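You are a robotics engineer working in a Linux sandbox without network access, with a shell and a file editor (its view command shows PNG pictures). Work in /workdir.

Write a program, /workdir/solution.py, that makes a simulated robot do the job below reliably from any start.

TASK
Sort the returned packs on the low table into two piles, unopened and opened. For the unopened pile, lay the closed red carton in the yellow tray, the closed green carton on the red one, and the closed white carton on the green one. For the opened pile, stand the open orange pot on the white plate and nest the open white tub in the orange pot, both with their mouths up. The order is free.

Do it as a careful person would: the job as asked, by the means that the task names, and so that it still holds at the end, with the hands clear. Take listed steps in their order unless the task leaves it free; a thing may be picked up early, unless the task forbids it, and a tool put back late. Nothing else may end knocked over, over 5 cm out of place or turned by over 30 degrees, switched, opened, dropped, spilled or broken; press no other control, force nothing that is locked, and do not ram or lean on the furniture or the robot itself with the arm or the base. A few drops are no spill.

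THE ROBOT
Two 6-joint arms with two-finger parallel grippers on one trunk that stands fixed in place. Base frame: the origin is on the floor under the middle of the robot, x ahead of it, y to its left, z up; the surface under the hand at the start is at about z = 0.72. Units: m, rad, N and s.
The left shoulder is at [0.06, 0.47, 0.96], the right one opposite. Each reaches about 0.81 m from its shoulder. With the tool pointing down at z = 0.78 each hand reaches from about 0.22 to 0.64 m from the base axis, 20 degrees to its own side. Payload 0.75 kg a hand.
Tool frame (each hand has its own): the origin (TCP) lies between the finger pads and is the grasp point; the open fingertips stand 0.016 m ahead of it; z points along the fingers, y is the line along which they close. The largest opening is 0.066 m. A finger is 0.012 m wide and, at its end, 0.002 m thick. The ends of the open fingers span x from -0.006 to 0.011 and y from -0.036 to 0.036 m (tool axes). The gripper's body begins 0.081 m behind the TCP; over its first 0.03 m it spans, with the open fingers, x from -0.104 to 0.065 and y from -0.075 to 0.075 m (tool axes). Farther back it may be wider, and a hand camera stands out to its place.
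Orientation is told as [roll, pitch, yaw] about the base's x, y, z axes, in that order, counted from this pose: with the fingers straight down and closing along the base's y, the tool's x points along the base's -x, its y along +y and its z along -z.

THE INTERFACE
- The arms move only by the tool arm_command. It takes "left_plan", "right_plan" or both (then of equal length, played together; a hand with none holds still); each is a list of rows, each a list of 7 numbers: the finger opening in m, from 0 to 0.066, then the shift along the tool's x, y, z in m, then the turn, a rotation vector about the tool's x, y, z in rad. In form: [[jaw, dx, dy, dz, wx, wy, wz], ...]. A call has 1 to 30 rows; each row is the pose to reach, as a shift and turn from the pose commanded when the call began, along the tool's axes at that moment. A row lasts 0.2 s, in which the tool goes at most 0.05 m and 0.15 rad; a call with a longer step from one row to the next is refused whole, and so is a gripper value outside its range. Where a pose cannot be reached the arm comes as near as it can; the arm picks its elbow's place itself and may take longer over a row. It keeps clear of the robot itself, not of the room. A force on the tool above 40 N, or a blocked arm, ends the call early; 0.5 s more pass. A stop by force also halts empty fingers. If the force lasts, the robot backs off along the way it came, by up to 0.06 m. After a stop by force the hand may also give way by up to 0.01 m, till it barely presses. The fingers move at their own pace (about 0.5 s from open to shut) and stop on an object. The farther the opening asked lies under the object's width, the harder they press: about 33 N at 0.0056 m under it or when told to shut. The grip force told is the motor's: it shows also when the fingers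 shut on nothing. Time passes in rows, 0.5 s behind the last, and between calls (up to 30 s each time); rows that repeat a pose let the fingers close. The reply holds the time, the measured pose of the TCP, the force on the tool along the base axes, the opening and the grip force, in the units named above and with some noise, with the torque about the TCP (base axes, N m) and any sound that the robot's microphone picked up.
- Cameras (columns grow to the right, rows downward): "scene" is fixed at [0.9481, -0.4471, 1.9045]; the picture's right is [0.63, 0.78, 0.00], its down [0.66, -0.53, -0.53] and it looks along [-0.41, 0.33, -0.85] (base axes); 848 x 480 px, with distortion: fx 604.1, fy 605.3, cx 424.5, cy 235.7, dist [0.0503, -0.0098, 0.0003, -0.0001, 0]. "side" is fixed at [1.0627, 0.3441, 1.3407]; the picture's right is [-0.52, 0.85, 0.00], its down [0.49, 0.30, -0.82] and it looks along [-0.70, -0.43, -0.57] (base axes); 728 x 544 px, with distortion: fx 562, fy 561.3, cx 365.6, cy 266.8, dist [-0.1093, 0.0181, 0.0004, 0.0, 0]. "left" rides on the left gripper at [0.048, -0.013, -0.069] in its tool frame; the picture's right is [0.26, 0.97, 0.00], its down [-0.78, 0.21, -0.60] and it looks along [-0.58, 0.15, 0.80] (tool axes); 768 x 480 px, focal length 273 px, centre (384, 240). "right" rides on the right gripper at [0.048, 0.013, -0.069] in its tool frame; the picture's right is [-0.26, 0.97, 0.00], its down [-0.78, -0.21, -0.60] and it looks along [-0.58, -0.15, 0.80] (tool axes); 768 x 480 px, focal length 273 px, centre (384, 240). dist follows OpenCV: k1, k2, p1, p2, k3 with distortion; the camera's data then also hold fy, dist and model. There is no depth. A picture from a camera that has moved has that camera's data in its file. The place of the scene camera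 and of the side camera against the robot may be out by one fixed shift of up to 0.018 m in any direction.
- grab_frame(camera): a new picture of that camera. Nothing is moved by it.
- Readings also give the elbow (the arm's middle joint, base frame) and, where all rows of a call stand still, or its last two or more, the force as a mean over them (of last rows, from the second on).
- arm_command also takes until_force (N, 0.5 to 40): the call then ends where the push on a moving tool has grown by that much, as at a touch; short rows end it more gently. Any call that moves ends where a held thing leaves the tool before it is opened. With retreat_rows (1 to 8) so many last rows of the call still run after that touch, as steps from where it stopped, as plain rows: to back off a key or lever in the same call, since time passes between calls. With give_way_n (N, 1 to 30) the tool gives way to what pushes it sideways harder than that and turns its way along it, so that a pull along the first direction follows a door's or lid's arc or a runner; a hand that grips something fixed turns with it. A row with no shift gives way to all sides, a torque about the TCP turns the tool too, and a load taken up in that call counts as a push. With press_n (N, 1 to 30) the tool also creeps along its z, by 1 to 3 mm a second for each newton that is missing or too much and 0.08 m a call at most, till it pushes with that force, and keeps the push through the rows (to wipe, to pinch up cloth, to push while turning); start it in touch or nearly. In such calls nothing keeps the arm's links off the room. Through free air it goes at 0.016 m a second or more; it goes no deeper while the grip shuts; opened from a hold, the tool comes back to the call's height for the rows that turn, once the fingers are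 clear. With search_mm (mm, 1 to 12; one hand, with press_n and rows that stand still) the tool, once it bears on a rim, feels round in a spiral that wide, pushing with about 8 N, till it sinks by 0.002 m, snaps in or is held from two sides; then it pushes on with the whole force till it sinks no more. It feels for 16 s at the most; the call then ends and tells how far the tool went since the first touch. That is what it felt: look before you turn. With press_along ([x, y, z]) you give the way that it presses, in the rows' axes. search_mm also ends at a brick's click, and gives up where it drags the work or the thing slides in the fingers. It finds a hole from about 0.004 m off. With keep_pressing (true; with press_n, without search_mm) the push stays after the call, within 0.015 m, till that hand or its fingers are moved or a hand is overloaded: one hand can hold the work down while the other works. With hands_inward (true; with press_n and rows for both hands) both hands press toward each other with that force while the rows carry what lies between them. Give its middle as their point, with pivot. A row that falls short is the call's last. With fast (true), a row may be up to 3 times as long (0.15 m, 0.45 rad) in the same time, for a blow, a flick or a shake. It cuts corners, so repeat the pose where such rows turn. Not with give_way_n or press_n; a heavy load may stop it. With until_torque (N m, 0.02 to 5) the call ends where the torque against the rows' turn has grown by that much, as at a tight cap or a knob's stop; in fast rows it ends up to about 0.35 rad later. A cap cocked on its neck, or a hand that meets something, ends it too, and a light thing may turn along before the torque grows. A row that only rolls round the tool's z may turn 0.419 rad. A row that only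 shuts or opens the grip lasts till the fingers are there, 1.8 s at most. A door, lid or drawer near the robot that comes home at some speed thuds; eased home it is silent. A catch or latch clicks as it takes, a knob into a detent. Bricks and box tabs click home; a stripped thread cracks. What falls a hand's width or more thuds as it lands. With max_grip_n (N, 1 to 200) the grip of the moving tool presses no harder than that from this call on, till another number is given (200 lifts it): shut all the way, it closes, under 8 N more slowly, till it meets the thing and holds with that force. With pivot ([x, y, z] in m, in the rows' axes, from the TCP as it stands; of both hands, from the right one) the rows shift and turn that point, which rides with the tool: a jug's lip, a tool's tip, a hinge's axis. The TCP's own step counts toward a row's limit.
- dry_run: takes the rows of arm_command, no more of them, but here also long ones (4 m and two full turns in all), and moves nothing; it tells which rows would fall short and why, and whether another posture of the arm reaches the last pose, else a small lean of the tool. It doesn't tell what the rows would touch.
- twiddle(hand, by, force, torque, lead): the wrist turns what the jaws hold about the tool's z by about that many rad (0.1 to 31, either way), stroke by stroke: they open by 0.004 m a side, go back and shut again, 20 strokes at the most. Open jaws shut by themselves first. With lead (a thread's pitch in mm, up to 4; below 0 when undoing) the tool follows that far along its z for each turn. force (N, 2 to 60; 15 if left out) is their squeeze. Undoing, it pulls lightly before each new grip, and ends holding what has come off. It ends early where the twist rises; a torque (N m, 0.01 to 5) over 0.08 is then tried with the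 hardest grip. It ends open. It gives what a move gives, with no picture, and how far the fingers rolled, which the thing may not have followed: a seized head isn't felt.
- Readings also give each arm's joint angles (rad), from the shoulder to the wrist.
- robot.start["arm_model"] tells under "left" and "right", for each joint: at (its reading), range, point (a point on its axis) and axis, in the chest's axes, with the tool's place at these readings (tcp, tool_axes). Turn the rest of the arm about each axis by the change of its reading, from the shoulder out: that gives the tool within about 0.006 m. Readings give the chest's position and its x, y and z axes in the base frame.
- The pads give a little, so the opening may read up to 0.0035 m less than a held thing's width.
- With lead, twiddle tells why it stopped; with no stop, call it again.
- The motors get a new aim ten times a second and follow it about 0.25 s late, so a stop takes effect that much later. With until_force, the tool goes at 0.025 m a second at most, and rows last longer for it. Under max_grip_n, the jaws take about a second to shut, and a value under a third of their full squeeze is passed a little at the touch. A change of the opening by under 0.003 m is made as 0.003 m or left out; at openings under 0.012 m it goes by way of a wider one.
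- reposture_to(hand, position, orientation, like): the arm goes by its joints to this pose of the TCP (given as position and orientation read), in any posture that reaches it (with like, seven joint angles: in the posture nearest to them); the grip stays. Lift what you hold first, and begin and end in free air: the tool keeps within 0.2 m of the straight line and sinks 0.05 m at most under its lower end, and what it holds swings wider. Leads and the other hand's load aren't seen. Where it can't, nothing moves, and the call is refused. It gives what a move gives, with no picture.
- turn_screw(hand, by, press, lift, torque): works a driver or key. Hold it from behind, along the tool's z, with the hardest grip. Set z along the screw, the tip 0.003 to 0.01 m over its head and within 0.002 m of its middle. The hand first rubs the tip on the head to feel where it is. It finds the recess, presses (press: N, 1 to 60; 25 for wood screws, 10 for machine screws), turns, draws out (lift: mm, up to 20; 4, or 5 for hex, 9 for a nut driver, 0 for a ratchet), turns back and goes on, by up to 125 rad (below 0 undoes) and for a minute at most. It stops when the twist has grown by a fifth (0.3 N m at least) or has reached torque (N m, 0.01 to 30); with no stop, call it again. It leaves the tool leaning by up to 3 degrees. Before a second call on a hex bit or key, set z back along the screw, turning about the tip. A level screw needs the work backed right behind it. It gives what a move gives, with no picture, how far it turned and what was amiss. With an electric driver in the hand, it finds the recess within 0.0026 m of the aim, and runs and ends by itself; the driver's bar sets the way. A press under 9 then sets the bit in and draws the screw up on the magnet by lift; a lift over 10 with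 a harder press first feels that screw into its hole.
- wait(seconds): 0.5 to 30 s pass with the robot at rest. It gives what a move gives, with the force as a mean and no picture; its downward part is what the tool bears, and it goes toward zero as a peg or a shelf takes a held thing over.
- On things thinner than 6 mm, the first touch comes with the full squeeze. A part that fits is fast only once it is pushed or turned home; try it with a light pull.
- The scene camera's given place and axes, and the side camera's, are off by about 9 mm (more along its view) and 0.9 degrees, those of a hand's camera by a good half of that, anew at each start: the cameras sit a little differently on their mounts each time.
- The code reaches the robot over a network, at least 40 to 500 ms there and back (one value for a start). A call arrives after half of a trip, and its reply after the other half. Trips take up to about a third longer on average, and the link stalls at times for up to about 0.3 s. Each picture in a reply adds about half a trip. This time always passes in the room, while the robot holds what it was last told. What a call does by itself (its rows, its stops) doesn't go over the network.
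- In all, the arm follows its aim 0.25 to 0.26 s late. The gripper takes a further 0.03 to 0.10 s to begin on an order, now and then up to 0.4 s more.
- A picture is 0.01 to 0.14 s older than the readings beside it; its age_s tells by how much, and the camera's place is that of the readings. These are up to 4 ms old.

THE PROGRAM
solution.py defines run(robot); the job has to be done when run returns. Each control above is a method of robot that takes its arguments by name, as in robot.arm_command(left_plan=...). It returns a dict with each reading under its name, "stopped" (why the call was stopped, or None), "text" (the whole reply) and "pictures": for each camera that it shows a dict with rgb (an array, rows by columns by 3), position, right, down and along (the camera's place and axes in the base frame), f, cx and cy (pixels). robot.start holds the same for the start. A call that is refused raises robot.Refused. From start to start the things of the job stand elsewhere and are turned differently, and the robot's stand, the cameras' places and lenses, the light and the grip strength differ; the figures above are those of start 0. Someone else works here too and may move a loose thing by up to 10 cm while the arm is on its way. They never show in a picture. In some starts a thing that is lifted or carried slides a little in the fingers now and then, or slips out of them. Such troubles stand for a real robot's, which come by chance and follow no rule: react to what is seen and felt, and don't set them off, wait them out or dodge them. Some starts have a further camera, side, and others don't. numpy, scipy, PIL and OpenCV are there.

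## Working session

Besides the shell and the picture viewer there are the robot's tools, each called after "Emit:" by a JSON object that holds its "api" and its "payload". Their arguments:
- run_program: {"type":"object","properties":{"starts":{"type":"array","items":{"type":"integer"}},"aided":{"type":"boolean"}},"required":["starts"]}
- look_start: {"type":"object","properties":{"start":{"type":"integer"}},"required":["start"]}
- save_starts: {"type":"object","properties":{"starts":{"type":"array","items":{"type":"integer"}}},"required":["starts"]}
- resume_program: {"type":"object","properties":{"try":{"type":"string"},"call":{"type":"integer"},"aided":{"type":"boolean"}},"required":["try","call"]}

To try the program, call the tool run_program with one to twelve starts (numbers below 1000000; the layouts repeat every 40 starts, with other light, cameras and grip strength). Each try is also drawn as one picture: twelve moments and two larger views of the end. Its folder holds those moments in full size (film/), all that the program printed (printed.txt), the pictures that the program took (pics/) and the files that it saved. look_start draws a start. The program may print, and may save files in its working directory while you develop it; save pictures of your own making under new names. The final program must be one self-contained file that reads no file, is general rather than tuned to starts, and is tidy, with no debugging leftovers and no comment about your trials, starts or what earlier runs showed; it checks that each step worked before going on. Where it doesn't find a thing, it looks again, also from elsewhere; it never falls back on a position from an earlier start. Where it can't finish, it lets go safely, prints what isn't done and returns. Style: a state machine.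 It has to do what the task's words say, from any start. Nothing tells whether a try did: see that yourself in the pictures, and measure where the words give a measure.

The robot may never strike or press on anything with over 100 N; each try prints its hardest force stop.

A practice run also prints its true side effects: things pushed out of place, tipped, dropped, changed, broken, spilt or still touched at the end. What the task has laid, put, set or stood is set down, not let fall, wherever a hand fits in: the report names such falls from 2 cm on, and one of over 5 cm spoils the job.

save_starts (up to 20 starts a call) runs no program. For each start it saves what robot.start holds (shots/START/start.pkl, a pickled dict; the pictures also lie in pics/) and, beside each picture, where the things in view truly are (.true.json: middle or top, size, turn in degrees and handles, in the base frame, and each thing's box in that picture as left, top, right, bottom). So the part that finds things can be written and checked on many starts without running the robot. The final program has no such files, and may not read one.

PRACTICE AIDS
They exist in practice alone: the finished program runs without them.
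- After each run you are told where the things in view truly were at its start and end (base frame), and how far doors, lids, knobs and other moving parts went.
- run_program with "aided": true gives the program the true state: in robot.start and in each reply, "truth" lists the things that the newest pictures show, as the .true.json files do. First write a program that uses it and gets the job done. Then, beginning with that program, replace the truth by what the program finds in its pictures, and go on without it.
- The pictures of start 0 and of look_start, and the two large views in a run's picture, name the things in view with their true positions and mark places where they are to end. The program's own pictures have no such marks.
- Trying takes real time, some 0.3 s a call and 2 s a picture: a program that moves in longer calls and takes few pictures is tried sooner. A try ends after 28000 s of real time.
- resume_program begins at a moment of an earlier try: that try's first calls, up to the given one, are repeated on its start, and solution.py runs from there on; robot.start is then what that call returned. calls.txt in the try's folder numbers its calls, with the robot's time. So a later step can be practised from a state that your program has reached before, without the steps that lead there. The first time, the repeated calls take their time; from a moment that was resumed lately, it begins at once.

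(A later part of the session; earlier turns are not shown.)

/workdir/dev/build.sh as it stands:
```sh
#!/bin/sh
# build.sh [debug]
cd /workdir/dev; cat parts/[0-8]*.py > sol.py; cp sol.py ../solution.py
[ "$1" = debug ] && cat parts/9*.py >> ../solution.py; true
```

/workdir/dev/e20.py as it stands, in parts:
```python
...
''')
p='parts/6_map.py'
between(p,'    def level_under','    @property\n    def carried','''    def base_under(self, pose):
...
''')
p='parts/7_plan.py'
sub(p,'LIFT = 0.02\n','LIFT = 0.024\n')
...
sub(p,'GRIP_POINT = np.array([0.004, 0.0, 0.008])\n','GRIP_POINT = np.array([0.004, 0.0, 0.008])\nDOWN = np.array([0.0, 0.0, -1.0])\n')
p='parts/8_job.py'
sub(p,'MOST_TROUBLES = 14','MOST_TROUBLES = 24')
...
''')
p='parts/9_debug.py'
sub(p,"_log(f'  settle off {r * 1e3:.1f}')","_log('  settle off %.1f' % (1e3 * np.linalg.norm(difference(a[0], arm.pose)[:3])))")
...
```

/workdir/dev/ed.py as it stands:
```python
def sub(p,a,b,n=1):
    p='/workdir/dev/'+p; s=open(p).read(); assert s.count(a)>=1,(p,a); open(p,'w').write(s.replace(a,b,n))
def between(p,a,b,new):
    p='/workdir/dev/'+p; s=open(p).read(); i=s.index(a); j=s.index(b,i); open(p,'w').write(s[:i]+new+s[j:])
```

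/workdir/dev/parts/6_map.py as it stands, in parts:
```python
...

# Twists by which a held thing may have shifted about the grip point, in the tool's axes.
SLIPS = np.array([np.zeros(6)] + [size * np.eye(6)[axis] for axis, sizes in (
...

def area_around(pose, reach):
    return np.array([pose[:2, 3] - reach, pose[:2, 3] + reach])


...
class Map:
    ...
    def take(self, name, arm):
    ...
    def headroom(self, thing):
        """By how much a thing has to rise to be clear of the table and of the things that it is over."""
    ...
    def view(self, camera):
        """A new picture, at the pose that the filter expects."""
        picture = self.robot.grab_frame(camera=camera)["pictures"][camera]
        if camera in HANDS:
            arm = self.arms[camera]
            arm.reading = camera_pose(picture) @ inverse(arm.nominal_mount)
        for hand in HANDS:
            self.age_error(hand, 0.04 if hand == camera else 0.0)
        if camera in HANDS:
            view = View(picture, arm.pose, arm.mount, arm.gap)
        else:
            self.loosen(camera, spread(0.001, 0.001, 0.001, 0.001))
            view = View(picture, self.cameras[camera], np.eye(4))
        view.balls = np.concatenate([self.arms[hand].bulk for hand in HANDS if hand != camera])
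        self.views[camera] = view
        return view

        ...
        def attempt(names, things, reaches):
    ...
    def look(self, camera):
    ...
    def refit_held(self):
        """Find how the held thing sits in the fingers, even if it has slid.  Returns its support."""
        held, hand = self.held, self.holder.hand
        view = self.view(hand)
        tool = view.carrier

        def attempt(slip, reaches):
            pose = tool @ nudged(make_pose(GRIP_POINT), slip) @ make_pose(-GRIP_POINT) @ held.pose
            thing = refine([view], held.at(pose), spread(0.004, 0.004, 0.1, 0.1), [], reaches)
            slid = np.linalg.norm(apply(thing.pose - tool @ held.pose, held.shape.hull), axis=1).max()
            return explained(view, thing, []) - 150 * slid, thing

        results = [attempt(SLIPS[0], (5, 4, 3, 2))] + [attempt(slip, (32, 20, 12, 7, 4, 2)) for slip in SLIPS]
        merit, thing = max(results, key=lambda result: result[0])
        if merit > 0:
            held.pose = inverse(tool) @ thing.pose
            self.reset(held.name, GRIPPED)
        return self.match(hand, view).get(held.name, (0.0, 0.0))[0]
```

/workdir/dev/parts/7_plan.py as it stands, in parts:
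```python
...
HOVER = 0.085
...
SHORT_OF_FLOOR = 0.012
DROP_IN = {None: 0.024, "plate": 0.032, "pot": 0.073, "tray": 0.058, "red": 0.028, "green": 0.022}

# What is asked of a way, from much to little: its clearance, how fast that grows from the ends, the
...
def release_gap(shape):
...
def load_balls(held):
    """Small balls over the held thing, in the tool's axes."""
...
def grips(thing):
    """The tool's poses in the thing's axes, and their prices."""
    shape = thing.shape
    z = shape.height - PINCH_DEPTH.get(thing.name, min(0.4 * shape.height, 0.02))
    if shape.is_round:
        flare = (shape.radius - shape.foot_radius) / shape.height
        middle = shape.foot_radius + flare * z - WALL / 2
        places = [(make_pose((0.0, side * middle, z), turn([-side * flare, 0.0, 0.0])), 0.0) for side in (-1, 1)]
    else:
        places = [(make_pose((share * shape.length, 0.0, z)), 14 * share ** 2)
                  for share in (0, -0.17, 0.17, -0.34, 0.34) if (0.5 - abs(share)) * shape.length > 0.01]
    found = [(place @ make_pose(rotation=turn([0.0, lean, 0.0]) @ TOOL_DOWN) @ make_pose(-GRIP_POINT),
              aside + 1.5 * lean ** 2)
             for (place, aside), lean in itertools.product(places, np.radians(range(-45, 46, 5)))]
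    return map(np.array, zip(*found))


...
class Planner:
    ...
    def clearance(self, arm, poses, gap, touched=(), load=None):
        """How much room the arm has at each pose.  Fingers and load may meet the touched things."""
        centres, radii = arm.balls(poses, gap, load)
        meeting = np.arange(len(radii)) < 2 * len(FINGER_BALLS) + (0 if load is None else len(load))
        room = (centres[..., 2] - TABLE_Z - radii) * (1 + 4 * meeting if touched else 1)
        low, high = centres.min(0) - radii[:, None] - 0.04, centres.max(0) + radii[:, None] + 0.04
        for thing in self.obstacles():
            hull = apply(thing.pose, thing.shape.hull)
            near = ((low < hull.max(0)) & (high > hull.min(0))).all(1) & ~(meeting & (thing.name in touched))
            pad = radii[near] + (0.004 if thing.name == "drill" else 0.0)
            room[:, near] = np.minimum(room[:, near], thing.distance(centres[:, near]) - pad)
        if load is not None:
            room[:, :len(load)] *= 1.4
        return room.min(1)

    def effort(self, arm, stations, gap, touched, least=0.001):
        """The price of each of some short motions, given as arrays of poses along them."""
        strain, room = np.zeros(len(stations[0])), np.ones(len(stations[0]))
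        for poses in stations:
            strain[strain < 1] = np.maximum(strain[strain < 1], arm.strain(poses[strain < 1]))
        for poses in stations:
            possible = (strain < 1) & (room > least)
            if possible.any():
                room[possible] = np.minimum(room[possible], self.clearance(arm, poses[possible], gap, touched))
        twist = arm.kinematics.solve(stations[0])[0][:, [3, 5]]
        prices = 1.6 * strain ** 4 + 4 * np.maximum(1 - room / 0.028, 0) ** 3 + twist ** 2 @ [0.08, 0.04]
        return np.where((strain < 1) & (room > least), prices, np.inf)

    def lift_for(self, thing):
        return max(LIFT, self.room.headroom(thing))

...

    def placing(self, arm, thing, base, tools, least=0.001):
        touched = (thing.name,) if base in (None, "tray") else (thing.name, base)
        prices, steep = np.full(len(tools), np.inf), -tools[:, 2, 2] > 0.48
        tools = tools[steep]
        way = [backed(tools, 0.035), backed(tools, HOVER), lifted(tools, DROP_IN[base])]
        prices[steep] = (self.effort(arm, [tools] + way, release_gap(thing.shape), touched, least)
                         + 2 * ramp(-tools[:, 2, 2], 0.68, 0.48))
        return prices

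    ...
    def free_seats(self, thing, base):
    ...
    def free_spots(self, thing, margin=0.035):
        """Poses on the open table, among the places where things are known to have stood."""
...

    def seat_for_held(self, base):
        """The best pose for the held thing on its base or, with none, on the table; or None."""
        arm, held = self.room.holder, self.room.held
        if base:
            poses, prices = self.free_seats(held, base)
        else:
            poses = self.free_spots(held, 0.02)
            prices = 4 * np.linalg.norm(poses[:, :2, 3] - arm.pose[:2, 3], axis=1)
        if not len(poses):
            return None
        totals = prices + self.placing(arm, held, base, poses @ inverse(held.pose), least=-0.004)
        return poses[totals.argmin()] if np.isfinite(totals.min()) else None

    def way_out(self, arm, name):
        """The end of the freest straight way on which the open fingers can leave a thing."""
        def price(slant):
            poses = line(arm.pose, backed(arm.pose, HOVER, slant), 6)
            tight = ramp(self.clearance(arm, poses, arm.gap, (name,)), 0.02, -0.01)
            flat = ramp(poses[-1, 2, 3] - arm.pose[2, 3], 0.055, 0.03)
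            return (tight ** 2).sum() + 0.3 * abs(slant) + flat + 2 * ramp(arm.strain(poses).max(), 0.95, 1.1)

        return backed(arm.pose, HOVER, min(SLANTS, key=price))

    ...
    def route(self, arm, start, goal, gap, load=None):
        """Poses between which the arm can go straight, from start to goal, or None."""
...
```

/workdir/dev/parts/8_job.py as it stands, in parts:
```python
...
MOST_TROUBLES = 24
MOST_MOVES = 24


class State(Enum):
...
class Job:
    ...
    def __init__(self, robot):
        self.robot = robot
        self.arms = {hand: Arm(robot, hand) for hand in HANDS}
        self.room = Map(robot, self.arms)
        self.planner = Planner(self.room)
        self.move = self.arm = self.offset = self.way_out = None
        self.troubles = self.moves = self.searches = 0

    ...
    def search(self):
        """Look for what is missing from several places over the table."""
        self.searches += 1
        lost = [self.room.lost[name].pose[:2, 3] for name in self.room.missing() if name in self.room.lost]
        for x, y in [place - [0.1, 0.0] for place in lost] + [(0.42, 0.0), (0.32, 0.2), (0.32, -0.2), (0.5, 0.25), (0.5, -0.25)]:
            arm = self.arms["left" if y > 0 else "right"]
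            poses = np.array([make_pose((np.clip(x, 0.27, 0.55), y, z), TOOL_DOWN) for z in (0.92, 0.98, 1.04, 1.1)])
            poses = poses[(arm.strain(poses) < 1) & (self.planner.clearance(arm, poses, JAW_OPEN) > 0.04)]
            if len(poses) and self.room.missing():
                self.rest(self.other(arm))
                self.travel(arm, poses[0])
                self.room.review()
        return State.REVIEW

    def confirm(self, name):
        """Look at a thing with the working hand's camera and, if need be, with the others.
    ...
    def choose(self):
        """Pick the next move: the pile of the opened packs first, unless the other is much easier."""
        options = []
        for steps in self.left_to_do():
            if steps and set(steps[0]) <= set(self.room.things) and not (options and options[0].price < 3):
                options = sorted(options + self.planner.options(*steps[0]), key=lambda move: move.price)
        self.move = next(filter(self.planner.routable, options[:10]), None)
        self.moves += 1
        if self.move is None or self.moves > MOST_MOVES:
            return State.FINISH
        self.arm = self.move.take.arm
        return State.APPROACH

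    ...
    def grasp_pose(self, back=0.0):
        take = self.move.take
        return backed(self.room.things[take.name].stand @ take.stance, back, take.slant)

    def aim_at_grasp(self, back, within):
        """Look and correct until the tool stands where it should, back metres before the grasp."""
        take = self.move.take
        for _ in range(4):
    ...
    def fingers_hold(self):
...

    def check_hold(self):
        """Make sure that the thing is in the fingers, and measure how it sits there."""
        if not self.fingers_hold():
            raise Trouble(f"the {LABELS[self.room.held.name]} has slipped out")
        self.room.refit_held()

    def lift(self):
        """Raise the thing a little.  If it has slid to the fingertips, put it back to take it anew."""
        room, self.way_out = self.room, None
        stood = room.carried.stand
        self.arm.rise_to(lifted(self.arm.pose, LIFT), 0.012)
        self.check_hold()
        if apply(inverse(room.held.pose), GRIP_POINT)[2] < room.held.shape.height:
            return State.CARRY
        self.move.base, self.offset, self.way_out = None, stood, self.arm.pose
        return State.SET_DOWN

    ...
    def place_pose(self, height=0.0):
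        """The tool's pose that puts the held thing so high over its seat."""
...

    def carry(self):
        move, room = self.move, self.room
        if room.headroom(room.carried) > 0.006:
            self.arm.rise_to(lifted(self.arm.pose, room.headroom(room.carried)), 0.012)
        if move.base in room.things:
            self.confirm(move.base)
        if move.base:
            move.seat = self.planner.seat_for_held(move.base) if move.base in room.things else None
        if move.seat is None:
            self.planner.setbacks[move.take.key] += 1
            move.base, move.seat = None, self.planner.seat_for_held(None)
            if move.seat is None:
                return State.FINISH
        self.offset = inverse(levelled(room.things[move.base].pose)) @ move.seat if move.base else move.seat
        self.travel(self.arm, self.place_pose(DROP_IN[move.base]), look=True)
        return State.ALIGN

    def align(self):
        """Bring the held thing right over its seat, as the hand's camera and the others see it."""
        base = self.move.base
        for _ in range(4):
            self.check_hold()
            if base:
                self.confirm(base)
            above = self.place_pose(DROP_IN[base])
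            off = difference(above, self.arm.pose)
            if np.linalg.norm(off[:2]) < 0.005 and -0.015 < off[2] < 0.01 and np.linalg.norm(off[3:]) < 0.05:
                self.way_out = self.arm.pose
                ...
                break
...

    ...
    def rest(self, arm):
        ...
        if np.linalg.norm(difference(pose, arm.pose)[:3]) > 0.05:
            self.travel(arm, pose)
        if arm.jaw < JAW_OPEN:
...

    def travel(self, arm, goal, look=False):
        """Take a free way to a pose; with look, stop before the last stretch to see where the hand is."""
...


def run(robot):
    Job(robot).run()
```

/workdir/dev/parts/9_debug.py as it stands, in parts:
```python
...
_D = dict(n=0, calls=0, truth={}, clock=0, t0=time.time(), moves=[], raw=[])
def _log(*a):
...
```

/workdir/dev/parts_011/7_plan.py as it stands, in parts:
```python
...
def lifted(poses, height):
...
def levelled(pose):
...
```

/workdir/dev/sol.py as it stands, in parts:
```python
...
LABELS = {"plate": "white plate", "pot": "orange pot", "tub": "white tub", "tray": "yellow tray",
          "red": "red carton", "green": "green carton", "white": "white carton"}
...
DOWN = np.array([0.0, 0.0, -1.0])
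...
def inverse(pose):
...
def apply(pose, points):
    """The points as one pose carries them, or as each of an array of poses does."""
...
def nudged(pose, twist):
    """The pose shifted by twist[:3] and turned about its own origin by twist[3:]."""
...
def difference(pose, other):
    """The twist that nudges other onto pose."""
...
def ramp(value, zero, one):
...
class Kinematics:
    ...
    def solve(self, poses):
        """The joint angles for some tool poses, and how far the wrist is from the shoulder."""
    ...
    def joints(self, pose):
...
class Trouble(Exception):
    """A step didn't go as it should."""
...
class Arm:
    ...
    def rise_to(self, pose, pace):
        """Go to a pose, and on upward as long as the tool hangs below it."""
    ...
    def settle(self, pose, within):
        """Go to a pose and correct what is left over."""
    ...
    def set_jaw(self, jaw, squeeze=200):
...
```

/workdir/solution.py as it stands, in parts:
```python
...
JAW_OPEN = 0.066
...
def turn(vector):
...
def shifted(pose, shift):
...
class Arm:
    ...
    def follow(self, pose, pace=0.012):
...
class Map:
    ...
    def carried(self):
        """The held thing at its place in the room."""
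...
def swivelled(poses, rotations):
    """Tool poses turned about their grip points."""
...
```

```bash
cd /workdir/dev; export OMP_NUM_THREADS=1 OPENBLAS_NUM_THREADS=1; python - <<'E'
from ed import *
p='parts/7_plan.py'
sub(p,'''DROP_IN = {None: 0.024, "plate": 0.032, "pot": 0.073, "tray": 0.058, "red": 0.028, "green": 0.022}
''','''
# How far a load may slide down in the fingers, and how high over its seat it is brought in.
SLIDE = 0.02
DROP_IN = {None: 0.024, "plate": 0.046, "pot": 0.080, "tray": 0.076, "red": 0.046, "green": 0.032}
''')
sub(p,'np.radians(range(-45, 46, 5))','np.radians(range(-55, 56, 5))')
sub(p,'''        low, high = centres.min(0)''','''        if load is not None:
            centres[:, :len(load), 2] -= SLIDE
        low, high = centres.min(0)''')
between(p,'    def effort(','    def lift_for','''    def effort(self, arm, stations, gap, touched, lenient=False):
        """The price of each of some short motions, given as arrays of poses along them."""
        most, least = (1.1, -0.004) if lenient else (1.0, 0.001)
        strain, room = np.zeros(len(stations[0])), np.ones(len(stations[0]))
        for poses in stations:
            strain[strain < most] = np.maximum(strain[strain < most], arm.strain(poses[strain < most]))
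        for poses in stations:
            possible = (strain < most) & (room > least)
            if possible.any():
                room[possible] = np.minimum(room[possible], self.clearance(arm, poses[possible], gap, touched))
        twist = arm.kinematics.solve(stations[0])[0][:, [3, 5]]
        prices = (1.6 * strain ** 4 + 1.5 * ramp(strain, 0.78, 1.0) + 4 * np.maximum(1 - room / 0.028, 0) ** 3
                  + twist ** 2 @ [0.08, 0.04])
        return np.where((strain < most) & (room > least), prices, np.inf)

''')
sub(p,'def placing(self, arm, thing, base, tools, least=0.001):','def placing(self, arm, thing, base, tools, lenient=False):')
sub(p,'release_gap(thing.shape), touched, least)','release_gap(thing.shape), touched, lenient)')
between(p,'    def seat_for_held','    def way_out','''    def seats_for_held(self, base):
        """The best few poses for the held thing on its base or, with none, on the table nearby."""
        arm, held = self.room.holder, self.room.held
        poses, prices = self.free_seats(held, base) if base else (self.free_spots(held, 0.02), 0.0)
        if not len(poses):
            return []
        tools = poses @ inverse(held.pose)
        swing = np.abs(arm.kinematics.solve(tools)[0] - arm.kinematics.joints(arm.pose)).sum(1)
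        totals = prices + (0.02 if base else 0.5) * swing + self.placing(arm, held, base, tools, lenient=True)
        return [poses[k] for k in np.argsort(totals)[:3] if np.isfinite(totals[k])]

''')
p='parts/6_map.py'
between(p,'# Twists by which','\n\ndef area_around','''# How a held thing may have shifted: by twists about the grip point in the tool's axes, and downward.
SLIPS = np.array([np.zeros(6)] + [size * np.eye(6)[axis] for axis, sizes in (
    (0, (-0.009, 0.009)), (2, (-0.009, 0.009)), (3, (-0.12, 0.12)), (4, (-0.45, -0.2, 0.2, 0.45)),
    (5, (-0.2, 0.2))) for size in sizes])
SLIDES = (-0.014, -0.007, 0.007, 0.014, 0.021, 0.028)
''')
sub(p,'''        results = [attempt(SLIPS[0], (5, 4, 3, 2))] + [attempt(slip, (32, 20, 12, 7, 4, 2)) for slip in SLIPS]
''','''        slides = np.outer(SLIDES, np.r_[DOWN @ tool[:3, :3], 0, 0, 0])
        results = ([attempt(slip, (32, 20, 12, 7, 4, 2)) for slip in np.r_[SLIPS, slides]]
                   + [attempt(slip, (12, 7, 4, 2)) for slip in slides] + [attempt(SLIPS[0], (5, 4, 3, 2))])
''')
p='parts/8_job.py'
between(p,'    def carry(self):','    def align','''    def places(self):
        """Bases and seats for the held thing: as planned or, if that fails again and again, the table."""
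        move = self.move
        if self.carries <= MOST_CARRIES and move.base is None:
            yield None, move.seat
        elif self.carries <= MOST_CARRIES and move.base in self.room.things:
            yield from ((move.base, seat) for seat in self.planner.seats_for_held(move.base))
        self.planner.setbacks[move.take.key] += 1
        yield from ((None, seat) for seat in self.planner.seats_for_held(None))

    def carry(self):
        move, room, arm = self.move, self.room, self.arm
        self.carries += 1
        if room.headroom(room.carried) > 0.006:
            arm.rise_to(lifted(arm.pose, room.headroom(room.carried)), 0.012)
        if move.base in room.things:
            self.confirm(move.base)
        for move.base, move.seat in self.places():
            self.offset = inverse(levelled(room.things[move.base].pose)) @ move.seat if move.base else move.seat
            way = self.way_to(arm, self.place_pose(DROP_IN[move.base]))
            if way:
                self.travel(arm, way, self.check_course)
                return State.ALIGN
        return State.FINISH

    def check_course(self):
        """Make sure that the load and its base are still as they were when the way was planned."""
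        held = self.room.held
        before = apply(held.pose, held.shape.hull)
        self.check_hold()
        if np.linalg.norm(apply(held.pose, held.shape.hull) - before, axis=1).max() > 0.012:
            raise Trouble(f"the {LABELS[held.name]} has slid in the fingers")
        if self.move.base:
            self.confirm(self.move.base)

''')
between(p,'    def travel(','\n\ndef run','''    def way_to(self, arm, goal):
        load = load_balls(self.room.held) if self.room.holder is arm else None
        return self.planner.route(arm, arm.pose, goal, arm.gap, load)

    def travel(self, arm, way, check=None):
        """Follow a way, with a stop for the check before its last stretch."""
        if way is None:
            raise Trouble(f"the {arm.hand} arm has no free way")
        pace = 0.02 if self.room.holder is arm else 0.03
        for pose in way:
            left = np.linalg.norm(pose[:3, 3] - arm.pose[:3, 3])
            if check and pose is way[-1]:
                if left > 0.11:
                    arm.rise_to(nudged(pose, difference(arm.pose, pose) * 0.09 / left), pace)
                check()
            arm.rise_to(pose, pace)
            if self.room.holder is arm:
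                self.check_fingers()
''')
sub(p,'self.travel(arm, poses[0])','self.travel(arm, self.way_to(arm, poses[0]))')
sub(p,'self.travel(arm, pose)','self.travel(arm, self.way_to(arm, pose))')
sub(p,'''        take = self.move.take
        self.arm.set_jaw(take.jaw)
        self.travel(self.arm, self.grasp_pose(HOVER), look=True)
        self.way_out = self.arm.pose
        self.aim_at_grasp(HOVER, 0.008)
        self.arm.settle(''','''        arm = self.arm
        arm.set_jaw(self.move.take.jaw)
        self.travel(arm, self.way_to(arm, self.grasp_pose(HOVER)), lambda: self.room.look(arm.hand))
        self.way_out = arm.pose
        self.aim_at_grasp(HOVER, 0.008)
        arm.settle(''')
between(p,'    def check_hold','    def lift','''    def check_fingers(self):
        if not self.fingers_hold():
            raise Trouble(f"the {LABELS[self.room.held.name]} has slipped out")

    def check_hold(self):
        """Make sure that the thing is in the fingers, and measure how it sits there."""
        self.check_fingers()
        self.room.refit_held()

''')
sub(p,'MOST_MOVES = 24\n','MOST_MOVES = 24\nMOST_CARRIES = 5\n')
sub(p,'self.troubles = self.moves = self.searches = 0','self.troubles = self.moves = self.searches = self.carries = 0')
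sub(p,'        self.arm = self.move.take.arm\n','        self.arm, self.carries = self.move.take.arm, 0\n')
E
./build.sh; (timeout 570 python t8.py "[5,15,0,3,4,17]" > /tmp/a.txt 2>&1 &) ; timeout 570 python t8.py "[29,30,19,28,32,34,2]" > /tmp/b.txt 2>&1; sleep 30; cat /tmp/a.txt /tmp/b.txt
```

```text
5  pot:r16/0.3(12s) tub:r20/0.4 red>T:l21r7/10.9(12s) red:l30o15/8.3(16s) gre:l30o12s/2.3(10s) whi:l31r7o14/3.4
15  pot:r30/0.7 tub:r35/0.9 red>T:l0/9.2(11s) red:l30o31/8.1(14s) gre:l35o12/2.1 whi:l45r7/2.4
0  pot:r35/1.0(12s) tub:r35/1.1 red:l42r14o15s/7.9(26s) gre:l40/1.6 whi:l40/1.7
3  pot:r30/0.8 tub:r35/0.9 red:l35/5.7(18s) gre:l30o12/2.0 whi:l36r7/2.1
4  pot:r30/0.8 tub:r35/0.9 red:l35o15/6.1(25s) gre:l45/2.2 whi>T:l10/2.7 whi:l45/1.6
17  pot:l4/0.0 tub:l15/0.4 red:r27r11s/7.5(10s) gre:l25/0.4 whi:l40/1.3
29  pot:r25/0.6 tub:r30/0.8 red:l31r7o15/8.4(10s) gre>T:l7r7/4.2 gre:l40/1.5 whi>T:l5/3.0 whi:l45/1.5
30  pot:r25/0.5 tub:r30/0.7 red>T:l10/7.5(15s) red:l35o15/6.3(26s) gre:l35/2.1 whi>T:l10/2.8 whi:l40/1.2
19  pot:r30/0.9 tub:r35/1.0 red:l35o15s/6.5(21s) gre>T:l0/2.8 gre:l40o12/1.7 whi:l45/1.5
28  pot:r20/0.5 tub:r25/0.6 red:l30o15/6.3(14s) gre:l35/2.4 whi:l40/1.4
32  pot:r30/0.7 tub:r30/0.8 red:l26r7o15s/5.5(13s) gre:l35/1.3(10s) whi>T:l10/2.5 whi:l40/1.1
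34  pot:r30/0.7 tub:r35/0.9 red:l35o15s/5.4(12s) gre:l40s/2.3 whi:l45/1.5
2  pot:l4/0.1 tub:l3/0.0 red:r10/0.3 gre>T:l40/2.7 gre:r5/0.1 whi:l45o14/2.6
```

```bash
cd /workdir/dev; export OMP_NUM_THREADS=1 OPENBLAS_NUM_THREADS=1; python - <<'E'
from ed import *
p='parts/8_job.py'
sub(p,'''        self.move.base, self.offset, self.way_out = None, stood, self.arm.pose
''','''        self.move.base, self.move.seat, self.offset, self.way_out = None, stood, stood, self.arm.pose
''')
p='parts/9_debug.py'
sub(p,'def run(robot):','''# forced drops: start -> (state, thing, shift in the thing's axes, turn in the thing's axes)
_FORCE = {201: ('carry', 'red', (0, 0, .07), (1.15, 0, 0)), 202: ('carry', 'white', (0, 0, .04), (.8, 0, 0)), 206: ('carry', 'green', (0, 0, .05), (0, 1.2, 0)),
          207: ('align', 'green', (0, .033, 0), (0, 0, 0)), 208: ('align', 'white', (0, .034, 0), (0, 0, 0)), 209: ('align', 'red', (0, .06, 0), (0, 0, 0)),
          210: ('carry', 'pot', (0, 0, .015), (0, 0, 0)), 211: ('align', 'tub', (0.012, 0, 0), (0, 0, 0))}.get(int(os.getcwd().split('start')[-1]) if 'start' in os.getcwd() else -1)
if _FORCE:
    _old = getattr(Job, _FORCE[0])
    def _forced(self):
        if self.room.held.name != _FORCE[1] or _D.get('forced'): return _old(self)
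        _D['forced'] = 1; arm = self.arm; A = self.room.carried.pose[:3, :3]
        up = shifted(arm.pose, A @ _FORCE[2])
        goals = [swivelled(up, turn(A @ np.array(_FORCE[3]) * k)) for k in (1, -1)]
        goal = min(goals, key=lambda g: arm.strain(g[None])[0] - 30 * min(self.planner.clearance(arm, g[None], arm.gap)[0], .03))
        arm.follow(up); arm.follow(goal); arm.set_jaw(JAW_OPEN); arm.follow(lifted(arm.pose, .02)); arm.follow(lifted(up, .02)); arm.set_jaw(0.0); _log('FORCED DROP')
        return _old(self) if 0 else self.check_hold()
    setattr(Job, _FORCE[0], _forced)
def run(robot):''')
E
./build.sh debug; python -c "import ast;ast.parse(open('/workdir/solution.py').read())"; cat ../runs/012_start34/printed.txt | head
```

```text
ALIGN: the yellow tray isn't where it was
Not done: red carton on the yellow tray; green carton on the red carton; white carton on the green carton
```

Emit:
{"api": "run_program", "payload": {"starts": [34,135,201,202,206,207,208,209], "aided": true}}

```text
start 34: the program ran to its end; ended at 474 s after 365 calls; force stops 0; side effects: none; picture: runs/013_start34/film.png
truly, at the start (base frame, m): staples box middle [0.396, 0.214, 0.735], turned 176.0 degrees; tees tray top [0.671, 0.116, 0.723], turned -13.0 degrees; panel pins box middle [0.319, 0.02, 0.74], turned -166.0 degrees; bandage box middle [0.478, 0.036, 0.75], turned -11.0 degrees; screw pot middle [0.44, -0.06, 0.75], turned -90.0 degrees; side plate top [0.632, -0.117, 0.726], turned -3.0 degrees; screw tub middle [0.404, -0.183, 0.755], turned -34.0 degrees; screw pot top [0.44, -0.06, 0.724], turned -90.0 degrees; screw gun middle [0.349, 0.4, 0.877], turned 95.0 degrees; screw gun direction switch middle [0.357, 0.38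, 0.894], slid to 0.0 (shut 0.0, open 0.012); screw gun trigger middle [0.349, 0.4, 0.883], slid to -0.0 (shut 0.0, open 0.006); battery pack middle [0.35, 0.39, 0.749], turned 95.0 degrees; side plate middle [0.632, -0.117, 0.73], turned -3.0 degrees; screw gun chuck middle [0.337, 0.537, 0.93], turned to 0.0 degrees (shut 0.0, open 360.0); tees tray middle [0.671, 0.116, 0.742], turned -13.0 degrees
truly, at the end (base frame, m): staples box middle [0.676, 0.15, 0.739], turned 172.0 degrees; tees tray top [0.672, 0.116, 0.723], turned -13.0 degrees; panel pins box middle [0.673, 0.149, 0.774], turned 170.0 degrees; bandage box middle [0.673, 0.15, 0.824], turned -24.0 degrees; screw pot middle [0.633, -0.118, 0.756], turned -63.0 degrees; screw tub middle [0.632, -0.117, 0.765], turned -102.0 degrees; screw gun direction switch middle [0.357, 0.38, 0.894], slid to 0.0 (shut 0.0, open 0.012); screw gun middle [0.349, 0.4, 0.877], turned 95.0 degrees; screw gun trigger middle [0.349, 0.4, 0.883], slid to -0.0 (shut 0.0, open 0.006); screw gun chuck middle [0.337, 0.537, 0.93], turned to 0.0 degrees (shut 0.0, open 360.0); battery pack middle [0.35, 0.39, 0.749], turned 95.0 degrees
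truly, parts that move: screw gun direction switch slides from 0 (shut) to 12 (open) mm: 0 at the start, 0 to 0 on the way, 0 at the end; screw gun trigger slides from 0 (shut) to 6 (open) mm: -0 at the start, -0 to -0 on the way, -0 at the end; screw gun chuck turns from 0 (shut) to 360 (open) degrees: 0 at the start, 0 to 0 on the way, 0 at the end
Both piles stand.

start 135: the program ran to its end; ended at 614 s after 481 calls; force stops 0; side effects: none; picture: runs/013_start135/film.png
truly, at the start (base frame, m): staples box middle [0.378, 0.071, 0.735], turned 89.0 degrees; tees tray top [0.625, 0.033, 0.723], turned -82.0 degrees; panel pins box middle [0.388, -0.033, 0.74], turned -171.0 degrees; bandage box middle [0.556, 0.172, 0.75], turned -113.0 degrees; screw pot middle [0.352, -0.145, 0.75], turned 59.0 degrees; side plate top [0.663, -0.182, 0.726], turned -103.0 degrees; screw tub middle [0.322, -0.289, 0.755], turned -65.0 degrees; screw pot top [0.352, -0.145, 0.724], turned 59.0 degrees; screw gun middle [0.349, 0.3, 0.877], turned 95.0 degrees; screw gun direction switch middle [0.357, 0.28, 0.894], slid to 0.0 (shut 0.0, open 0.012); screw gun chuck middle [0.337, 0.437, 0.93], turned to 0.0 degrees (shut 0.0, open 360.0); battery pack middle [0.35, 0.29, 0.749], turned 95.0 degrees
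truly, at the end (base frame, m): staples box middle [0.588, 0.02, 0.739], turned 33.0 degrees; tees tray top [0.624, 0.032, 0.723], turned -82.0 degrees; panel pins box middle [0.587, 0.021, 0.774], turned -146.0 degrees; bandage box middle [0.586, 0.024, 0.824], turned -55.0 degrees; screw pot middle [0.657, -0.179, 0.756], turned -36.0 degrees; screw tub middle [0.658, -0.181, 0.765], turned 142.0 degrees; screw gun direction switch middle [0.357, 0.28, 0.894], slid to 0.0 (shut 0.0, open 0.012); screw gun middle [0.349, 0.3, 0.877], turned 95.0 degrees; battery pack middle [0.35, 0.29, 0.749], turned 95.0 degrees
truly, parts that move: screw gun direction switch slides from 0 (shut) to 12 (open) mm: 0 at the start, 0 to 0 on the way, 0 at the end; screw gun chuck turns from 0 (shut) to 360 (open) degrees: 0 at the start, 0 to 0 on the way, 0 at the end
Both piles stand.

start 201: the program ran to its end; ended at 585 s after 389 calls; force stops 0; side effects: none; picture: runs/013_start201/film.png
truly, at the start (base frame, m): staples box middle [0.304, 0.165, 0.735], turned 122.0 degrees; tees tray top [0.633, 0.111, 0.723], turned -64.0 degrees; panel pins box middle [0.309, 0.016, 0.74], turned 79.0 degrees; bandage box middle [0.44, 0.158, 0.75], turned -14.0 degrees; screw pot middle [0.351, -0.107, 0.75], turned -98.0 degrees; side plate top [0.578, -0.128, 0.726], turned 80.0 degrees; screw tub middle [0.321, -0.247, 0.755], turned -41.0 degrees; screw pot top [0.351, -0.107, 0.724], turned -98.0 degrees; screw gun middle [0.299, 0.35, 0.877], turned 95.0 degrees; screw gun direction switch middle [0.307, 0.331, 0.894], slid to 0.0 (shut 0.0, open 0.012); screw gun trigger middle [0.299, 0.35, 0.883], slid to -0.0 (shut 0.0, open 0.006);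 battery pack middle [0.3, 0.34, 0.749], turned 95.0 degrees; side plate middle [0.578, -0.128, 0.73], turned 80.0 degrees; screw gun chuck middle [0.287, 0.487, 0.93], turned to 0.0 degrees (shut 0.0, open 360.0); tees tray middle [0.633, 0.111, 0.742], turned -64.0 degrees
truly, at the end (base frame, m): staples box middle [0.604, 0.103, 0.739], turned -59.0 degrees; tees tray top [0.633, 0.111, 0.723], turned -64.0 degrees; panel pins box middle [0.6, 0.105, 0.774], turned 135.0 degrees; bandage box middle [0.595, 0.107, 0.824], turned -44.0 degrees; screw pot middle [0.573, -0.13, 0.756], turned -60.0 degrees; side plate top [0.578, -0.128, 0.726], turned 80.0 degrees; screw tub middle [0.573, -0.129, 0.765], turned 86.0 degrees; screw pot top [0.573, -0.13, 0.73], turned -60.0 degrees; screw gun chuck middle [0.287, 0.487, 0.93], turned to 0.0 degrees (shut 0.0, open 360.0); screw gun direction switch middle [0.307, 0.331, 0.894], slid to 0.0 (shut 0.0, open 0.012); screw gun middle [0.299, 0.35, 0.877], turned 95.0 degrees; screw gun trigger middle [0.299, 0.35, 0.883], slid to -0.0 (shut 0.0, open 0.006); battery pack middle [0.3, 0.34, 0.749], turned 95.0 degrees
truly, parts that move: screw gun direction switch slides from 0 (shut) to 12 (open) mm: 0 at the start, 0 to 0 on the way, 0 at the end; screw gun trigger slides from 0 (shut) to 6 (open) mm: -0 at the start, -0 to -0 on the way, -0 at the end; screw gun chuck turns from 0 (shut) to 360 (open) degrees: 0 at the start, 0 to 0 on the way, 0 at the end
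CARRY: the red carton has slipped out
Both piles stand.

start 202: the program ran to its end; ended at 495 s after 410 calls; force stops 0; side effects: none; picture: runs/013_start202/film.png
truly, at the start (base frame, m): staples box middle [0.498, -0.189, 0.735], turned -13.0 degrees; tees tray top [0.35, -0.195, 0.723], turned -4.0 degrees; panel pins box middle [0.615, 0.058, 0.74], turned -46.0 degrees; bandage box middle [0.5, 0.006, 0.75], turned -72.0 degrees; screw pot middle [0.498, 0.121, 0.75], turned -177.0 degrees; side plate top [0.279, 0.18, 0.726], turned -168.0 degrees; screw tub middle [0.53, 0.24, 0.755], turned -11.0 degrees; screw pot top [0.498, 0.121, 0.724], turned -177.0 degrees; side plate middle [0.279, 0.18, 0.73], turned -168.0 degrees; tees tray middle [0.35, -0.195, 0.742], turned -4.0 degrees; screw gun direction switch middle [0.593, -0.331, 0.894], slid to 0.0 (shut 0.0, open 0.012); screw gun middle [0.601, -0.35, 0.877], turned -85.0 degrees; screw gun trigger middle [0.601, -0.35, 0.883], slid to -0.0 (shut 0.0, open 0.006); battery pack middle [0.6, -0.34, 0.749], turned -85.0 degrees
truly, at the end (base frame, m): staples box middle [0.349, -0.196, 0.739], turned 175.0 degrees; tees tray top [0.35, -0.195, 0.723], turned -4.0 degrees; panel pins box middle [0.348, -0.195, 0.774], turned 174.0 degrees; bandage box middle [0.346, -0.196, 0.824], turned -70.0 degrees; screw pot middle [0.279, 0.181, 0.756], turned -116.0 degrees; screw tub middle [0.278, 0.182, 0.765], turned -42.0 degrees; screw gun direction switch middle [0.593, -0.331, 0.894], slid to 0.0 (shut 0.0, open 0.012); screw gun chuck middle [0.613, -0.487, 0.93], turned to 0.0 degrees (shut 0.0, open 360.0); screw gun middle [0.601, -0.35, 0.877], turned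 -85.0 degrees; screw gun trigger middle [0.601, -0.35, 0.883], slid to -0.0 (shut 0.0, open 0.006); tees tray middle [0.35, -0.195, 0.742], turned -4.0 degrees; side plate middle [0.279, 0.18, 0.73], turned -168.0 degrees
truly, parts that move: screw gun direction switch slides from 0 (shut) to 12 (open) mm: 0 at the start, 0 to 0 on the way, 0 at the end; screw gun trigger slides from 0 (shut) to 6 (open) mm: -0 at the start, -0 to -0 on the way, -0 at the end; screw gun chuck turns from 0 (shut) to 360 (open) degrees: 0 at the start, 0 to 0 on the way, 0 at the end
CARRY: the white carton has slipped out
Both piles stand.

start 206: the program ran to its end; ended at 461 s after 349 calls; force stops 3, the hardest at 40 N; side effects: none; picture: runs/013_start206/film.png
truly, at the start (base frame, m): staples box middle [0.346, 0.102, 0.735], turned -27.0 degrees; tees tray top [0.563, 0.064, 0.723], turned 175.0 degrees; panel pins box middle [0.341, -0.003, 0.74], turned 147.0 degrees; bandage box middle [0.435, 0.035, 0.75], turned -88.0 degrees; screw pot middle [0.362, -0.134, 0.75], turned 85.0 degrees; side plate top [0.561, -0.216, 0.726], turned -3.0 degrees; screw tub middle [0.298, -0.272, 0.755], turned 153.0 degrees; screw pot top [0.362, -0.134, 0.724], turned 85.0 degrees; screw gun middle [0.299, 0.3, 0.877], turned 95.0 degrees; screw gun direction switch middle [0.307, 0.281, 0.894], slid to 0.0 (shut 0.0, open 0.012); screw gun trigger middle [0.299, 0.3, 0.883], slid to -0.0 (shut 0.0, open 0.006); side plate middle [0.561, -0.216, 0.73], turned -3.0 degrees; battery pack middle [0.3, 0.29, 0.749], turned 95.0 degrees; screw gun chuck middle [0.287, 0.437, 0.93], turned to 0.0 degrees (shut 0.0, open 360.0); tees tray middle [0.563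, 0.064, 0.742], turned 175.0 degrees
truly, at the end (base frame, m): staples box middle [0.565, 0.099, 0.739], turned -180.0 degrees; tees tray top [0.565, 0.063, 0.723], turned 175.0 degrees; panel pins box middle [0.567, 0.097, 0.774], turned 165.0 degrees; bandage box middle [0.568, 0.096, 0.824], turned -28.0 degrees; screw pot middle [0.559, -0.22, 0.756], turned 27.0 degrees; screw tub middle [0.56, -0.218, 0.765], turned 78.0 degrees; screw gun chuck middle [0.287, 0.437, 0.93], turned to 0.0 degrees (shut 0.0, open 360.0); screw gun direction switch middle [0.307, 0.281, 0.894], slid to 0.0 (shut 0.0, open 0.012); screw gun middle [0.299, 0.3, 0.877], turned 95.0 degrees; screw gun trigger middle [0.299, 0.3, 0.883], slid to -0.0 (shut 0.0, open 0.006); battery pack middle [0.3, 0.29, 0.749], turned 95.0 degrees
truly, parts that move: screw gun direction switch slides from 0 (shut) to 12 (open) mm: 0 at the start, 0 to 0 on the way, 0 at the end; screw gun trigger slides from 0 (shut) to 6 (open) mm: -0 at the start, -0 to -0 on the way, -0 at the end; screw gun chuck turns from 0 (shut) to 360 (open) degrees: 0 at the start, 0 to 0 on the way, 0 at the end
APPROACH: the orange pot isn't where it was
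CARRY: the left arm stopped: out of reach
Both piles stand.

start 207: the program ran to its end; ended at 391 s after 256 calls; force stops 0; side effects: panel pins box tipped; panel pins box was dropped, not set down; picture: runs/013_start207/film.png
truly, at the start (base frame, m): staples box middle [0.376, 0.165, 0.735], turned -104.0 degrees; tees tray top [0.68, 0.122, 0.723], turned -121.0 degrees; panel pins box middle [0.431, 0.046, 0.74], turned -103.0 degrees; bandage box middle [0.496, 0.236, 0.75], turned -62.0 degrees; screw pot middle [0.328, -0.018, 0.75], turned 4.0 degrees; side plate top [0.618, -0.129, 0.726], turned 80.0 degrees; screw tub middle [0.411, -0.198, 0.755], turned 56.0 degrees; screw pot top [0.328, -0.018, 0.724], turned 4.0 degrees; screw gun middle [0.349, 0.4, 0.877], turned 95.0 degrees; screw gun direction switch middle [0.357, 0.38, 0.894], slid to 0.0 (shut 0.0, open 0.012); screw gun trigger middle [0.349, 0.4, 0.883], slid to -0.0 (shut 0.0, open 0.006); battery pack middle [0.35, 0.39, 0.749], turned 95.0 degrees; screw gun chuck middle [0.337, 0.537, 0.93], turned to 0.0 degrees (shut 0.0, open 360.0); side plate middle [0.618, -0.129, 0.73], turned 80.0 degrees
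truly, at the end (base frame, m): staples box middle [0.661, 0.147, 0.739], turned 148.0 degrees; tees tray top [0.68, 0.121, 0.723], turned -121.0 degrees; panel pins box middle [0.631, 0.103, 0.749], turned -31.0 degrees; bandage box middle [0.496, 0.236, 0.75], turned -62.0 degrees; screw pot middle [0.623, -0.131, 0.756], turned -69.0 degrees; side plate top [0.618, -0.129, 0.726], turned 80.0 degrees; screw tub middle [0.623, -0.131, 0.765], turned -17.0 degrees; screw pot top [0.623, -0.131, 0.73], turned -69.0 degrees; screw gun direction switch middle [0.357, 0.38, 0.894], slid to 0.0 (shut 0.0, open 0.012); screw gun middle [0.349, 0.4, 0.877], turned 95.0 degrees; screw gun trigger middle [0.349, 0.4, 0.883], slid to -0.0 (shut 0.0, open 0.006); screw gun chuck middle [0.337, 0.537, 0.93], turned to 0.0 degrees (shut 0.0, open 360.0); battery pack middle [0.35, 0.39, 0.749], turned 95.0 degrees
truly, parts that move: screw gun direction switch slides from 0 (shut) to 12 (open) mm: 0 at the start, 0 to 0 on the way, 0 at the end; screw gun trigger slides from 0 (shut) to 6 (open) mm: -0 at the start, -0 to -0 on the way, -0 at the end; screw gun chuck turns from 0 (shut) to 360 (open) degrees: 0 at the start, 0 to 0 on the way, 0 at the end
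ALIGN: the green carton has slipped out
Not done: green carton on the red carton; white carton on the green carton

start 208: the program ran to its end; ended at 877 s after 495 calls; force stops 0; side effects: none; picture: runs/013_start208/film.png
truly, at the start (base frame, m): staples box middle [0.324, 0.128, 0.735], turned 96.0 degrees; tees tray top [0.668, 0.19, 0.723], turned -118.0 degrees; panel pins box middle [0.329, 0.009, 0.74], turned -7.0 degrees; bandage box middle [0.434, 0.091, 0.75], turned -84.0 degrees; screw pot middle [0.357, -0.094, 0.75], turned -92.0 degrees; side plate top [0.628, -0.134, 0.726], turned 60.0 degrees; screw tub middle [0.345, -0.234, 0.755], turned -152.0 degrees; screw pot top [0.357, -0.094, 0.724], turned -92.0 degrees; screw gun middle [0.349, 0.35, 0.877], turned 95.0 degrees; screw gun direction switch middle [0.357, 0.331, 0.894], slid to 0.0 (shut 0.0, open 0.012); screw gun trigger middle [0.349, 0.35, 0.883], slid to -0.0 (shut 0.0, open 0.006); battery pack middle [0.35, 0.34, 0.749], turned 95.0 degrees; screw gun chuck middle [0.337, 0.487, 0.93], turned to 0.0 degrees (shut 0.0, open 360.0); side plate middle [0.628, -0.134, 0.73], turned 60.0 degrees
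truly, at the end (base frame, m): staples box middle [0.641, 0.204, 0.739], turned -30.0 degrees; tees tray top [0.668, 0.19, 0.723], turned -118.0 degrees; panel pins box middle [0.642, 0.203, 0.774], turned -31.0 degrees; bandage box middle [0.643, 0.202, 0.824], turned -30.0 degrees; screw pot middle [0.622, -0.136, 0.756], turned -38.0 degrees; side plate top [0.628, -0.134, 0.726], turned 60.0 degrees; screw tub middle [0.623, -0.137, 0.765], turned 70.0 degrees; screw pot top [0.622, -0.136, 0.73], turned -38.0 degrees; screw gun chuck middle [0.337, 0.487, 0.93], turned to 0.0 degrees (shut 0.0, open 360.0); screw gun direction switch middle [0.357, 0.331, 0.894], slid to 0.0 (shut 0.0, open 0.012); screw gun middle [0.349, 0.35, 0.877], turned 95.0 degrees; screw gun trigger middle [0.349, 0.35, 0.883], slid to -0.0 (shut 0.0, open 0.006); battery pack middle [0.35, 0.34, 0.749], turned 95.0 degrees
truly, parts that move: screw gun direction switch slides from 0 (shut) to 12 (open) mm: 0 at the start, 0 to 0 on the way, 0 at the end; screw gun trigger slides from 0 (shut) to 6 (open) mm: -0 at the start, -0 to -0 on the way, -0 at the end; screw gun chuck turns from 0 (shut) to 360 (open) degrees: 0 at the start, 0 to 0 on the way, 0 at the end
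ALIGN: the white carton has slipped out
Both piles stand.

start 209: the program ran to its end; ended at 362 s after 282 calls; force stops 0; side effects: none; picture: runs/013_start209/film.png
truly, at the start (base frame, m): staples box middle [0.347, 0.237, 0.735], turned 166.0 degrees; tees tray top [0.612, 0.102, 0.723], turned 91.0 degrees; panel pins box middle [0.409, 0.077, 0.74], turned -142.0 degrees; bandage box middle [0.408, 0.158, 0.75], turned -169.0 degrees; screw pot middle [0.317, -0.057, 0.75], turned 114.0 degrees; side plate top [0.611, -0.14, 0.726], turned -153.0 degrees; screw tub middle [0.307, -0.21, 0.755], turned 92.0 degrees; screw pot top [0.317, -0.057, 0.724], turned 114.0 degrees; screw gun middle [0.349, 0.4, 0.877], turned 95.0 degrees; screw gun direction switch middle [0.357, 0.38, 0.894], slid to 0.0 (shut 0.0, open 0.012); screw gun trigger middle [0.349, 0.4, 0.883], slid to -0.0 (shut 0.0, open 0.006); battery pack middle [0.35, 0.39, 0.749], turned 95.0 degrees; screw gun chuck middle [0.337, 0.537, 0.93], turned to 0.0 degrees (shut 0.0, open 360.0); tees tray middle [0.612, 0.102, 0.742], turned 91.0 degrees
truly, at the end (base frame, m): staples box middle [0.585, 0.09, 0.739], turned 175.0 degrees; tees tray top [0.612, 0.102, 0.723], turned 91.0 degrees; panel pins box middle [0.586, 0.089, 0.774], turned 176.0 degrees; bandage box middle [0.584, 0.085, 0.824], turned 160.0 degrees; screw pot middle [0.606, -0.135, 0.756], turned 35.0 degrees; side plate top [0.611, -0.14, 0.726], turned -153.0 degrees; screw tub middle [0.607, -0.136, 0.765], turned 152.0 degrees; screw pot top [0.606, -0.135, 0.73], turned 35.0 degrees; screw gun direction switch middle [0.357, 0.38, 0.894], slid to 0.0 (shut 0.0, open 0.012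); screw gun middle [0.349, 0.4, 0.877], turned 95.0 degrees; screw gun trigger middle [0.349, 0.4, 0.883], slid to -0.0 (shut 0.0, open 0.006); screw gun chuck middle [0.337, 0.537, 0.93], turned to 0.0 degrees (shut 0.0, open 360.0); battery pack middle [0.35, 0.39, 0.749], turned 95.0 degrees
truly, parts that move: screw gun direction switch slides from 0 (shut) to 12 (open) mm: 0 at the start, 0 to 0 on the way, 0 at the end; screw gun trigger slides from 0 (shut) to 6 (open) mm: -0 at the start, -0 to -0 on the way, -0 at the end; screw gun chuck turns from 0 (shut) to 360 (open) degrees: 0 at the start, 0 to 0 on the way, 0 at the end
ALIGN: the red carton has slipped out
Both piles stand.
```

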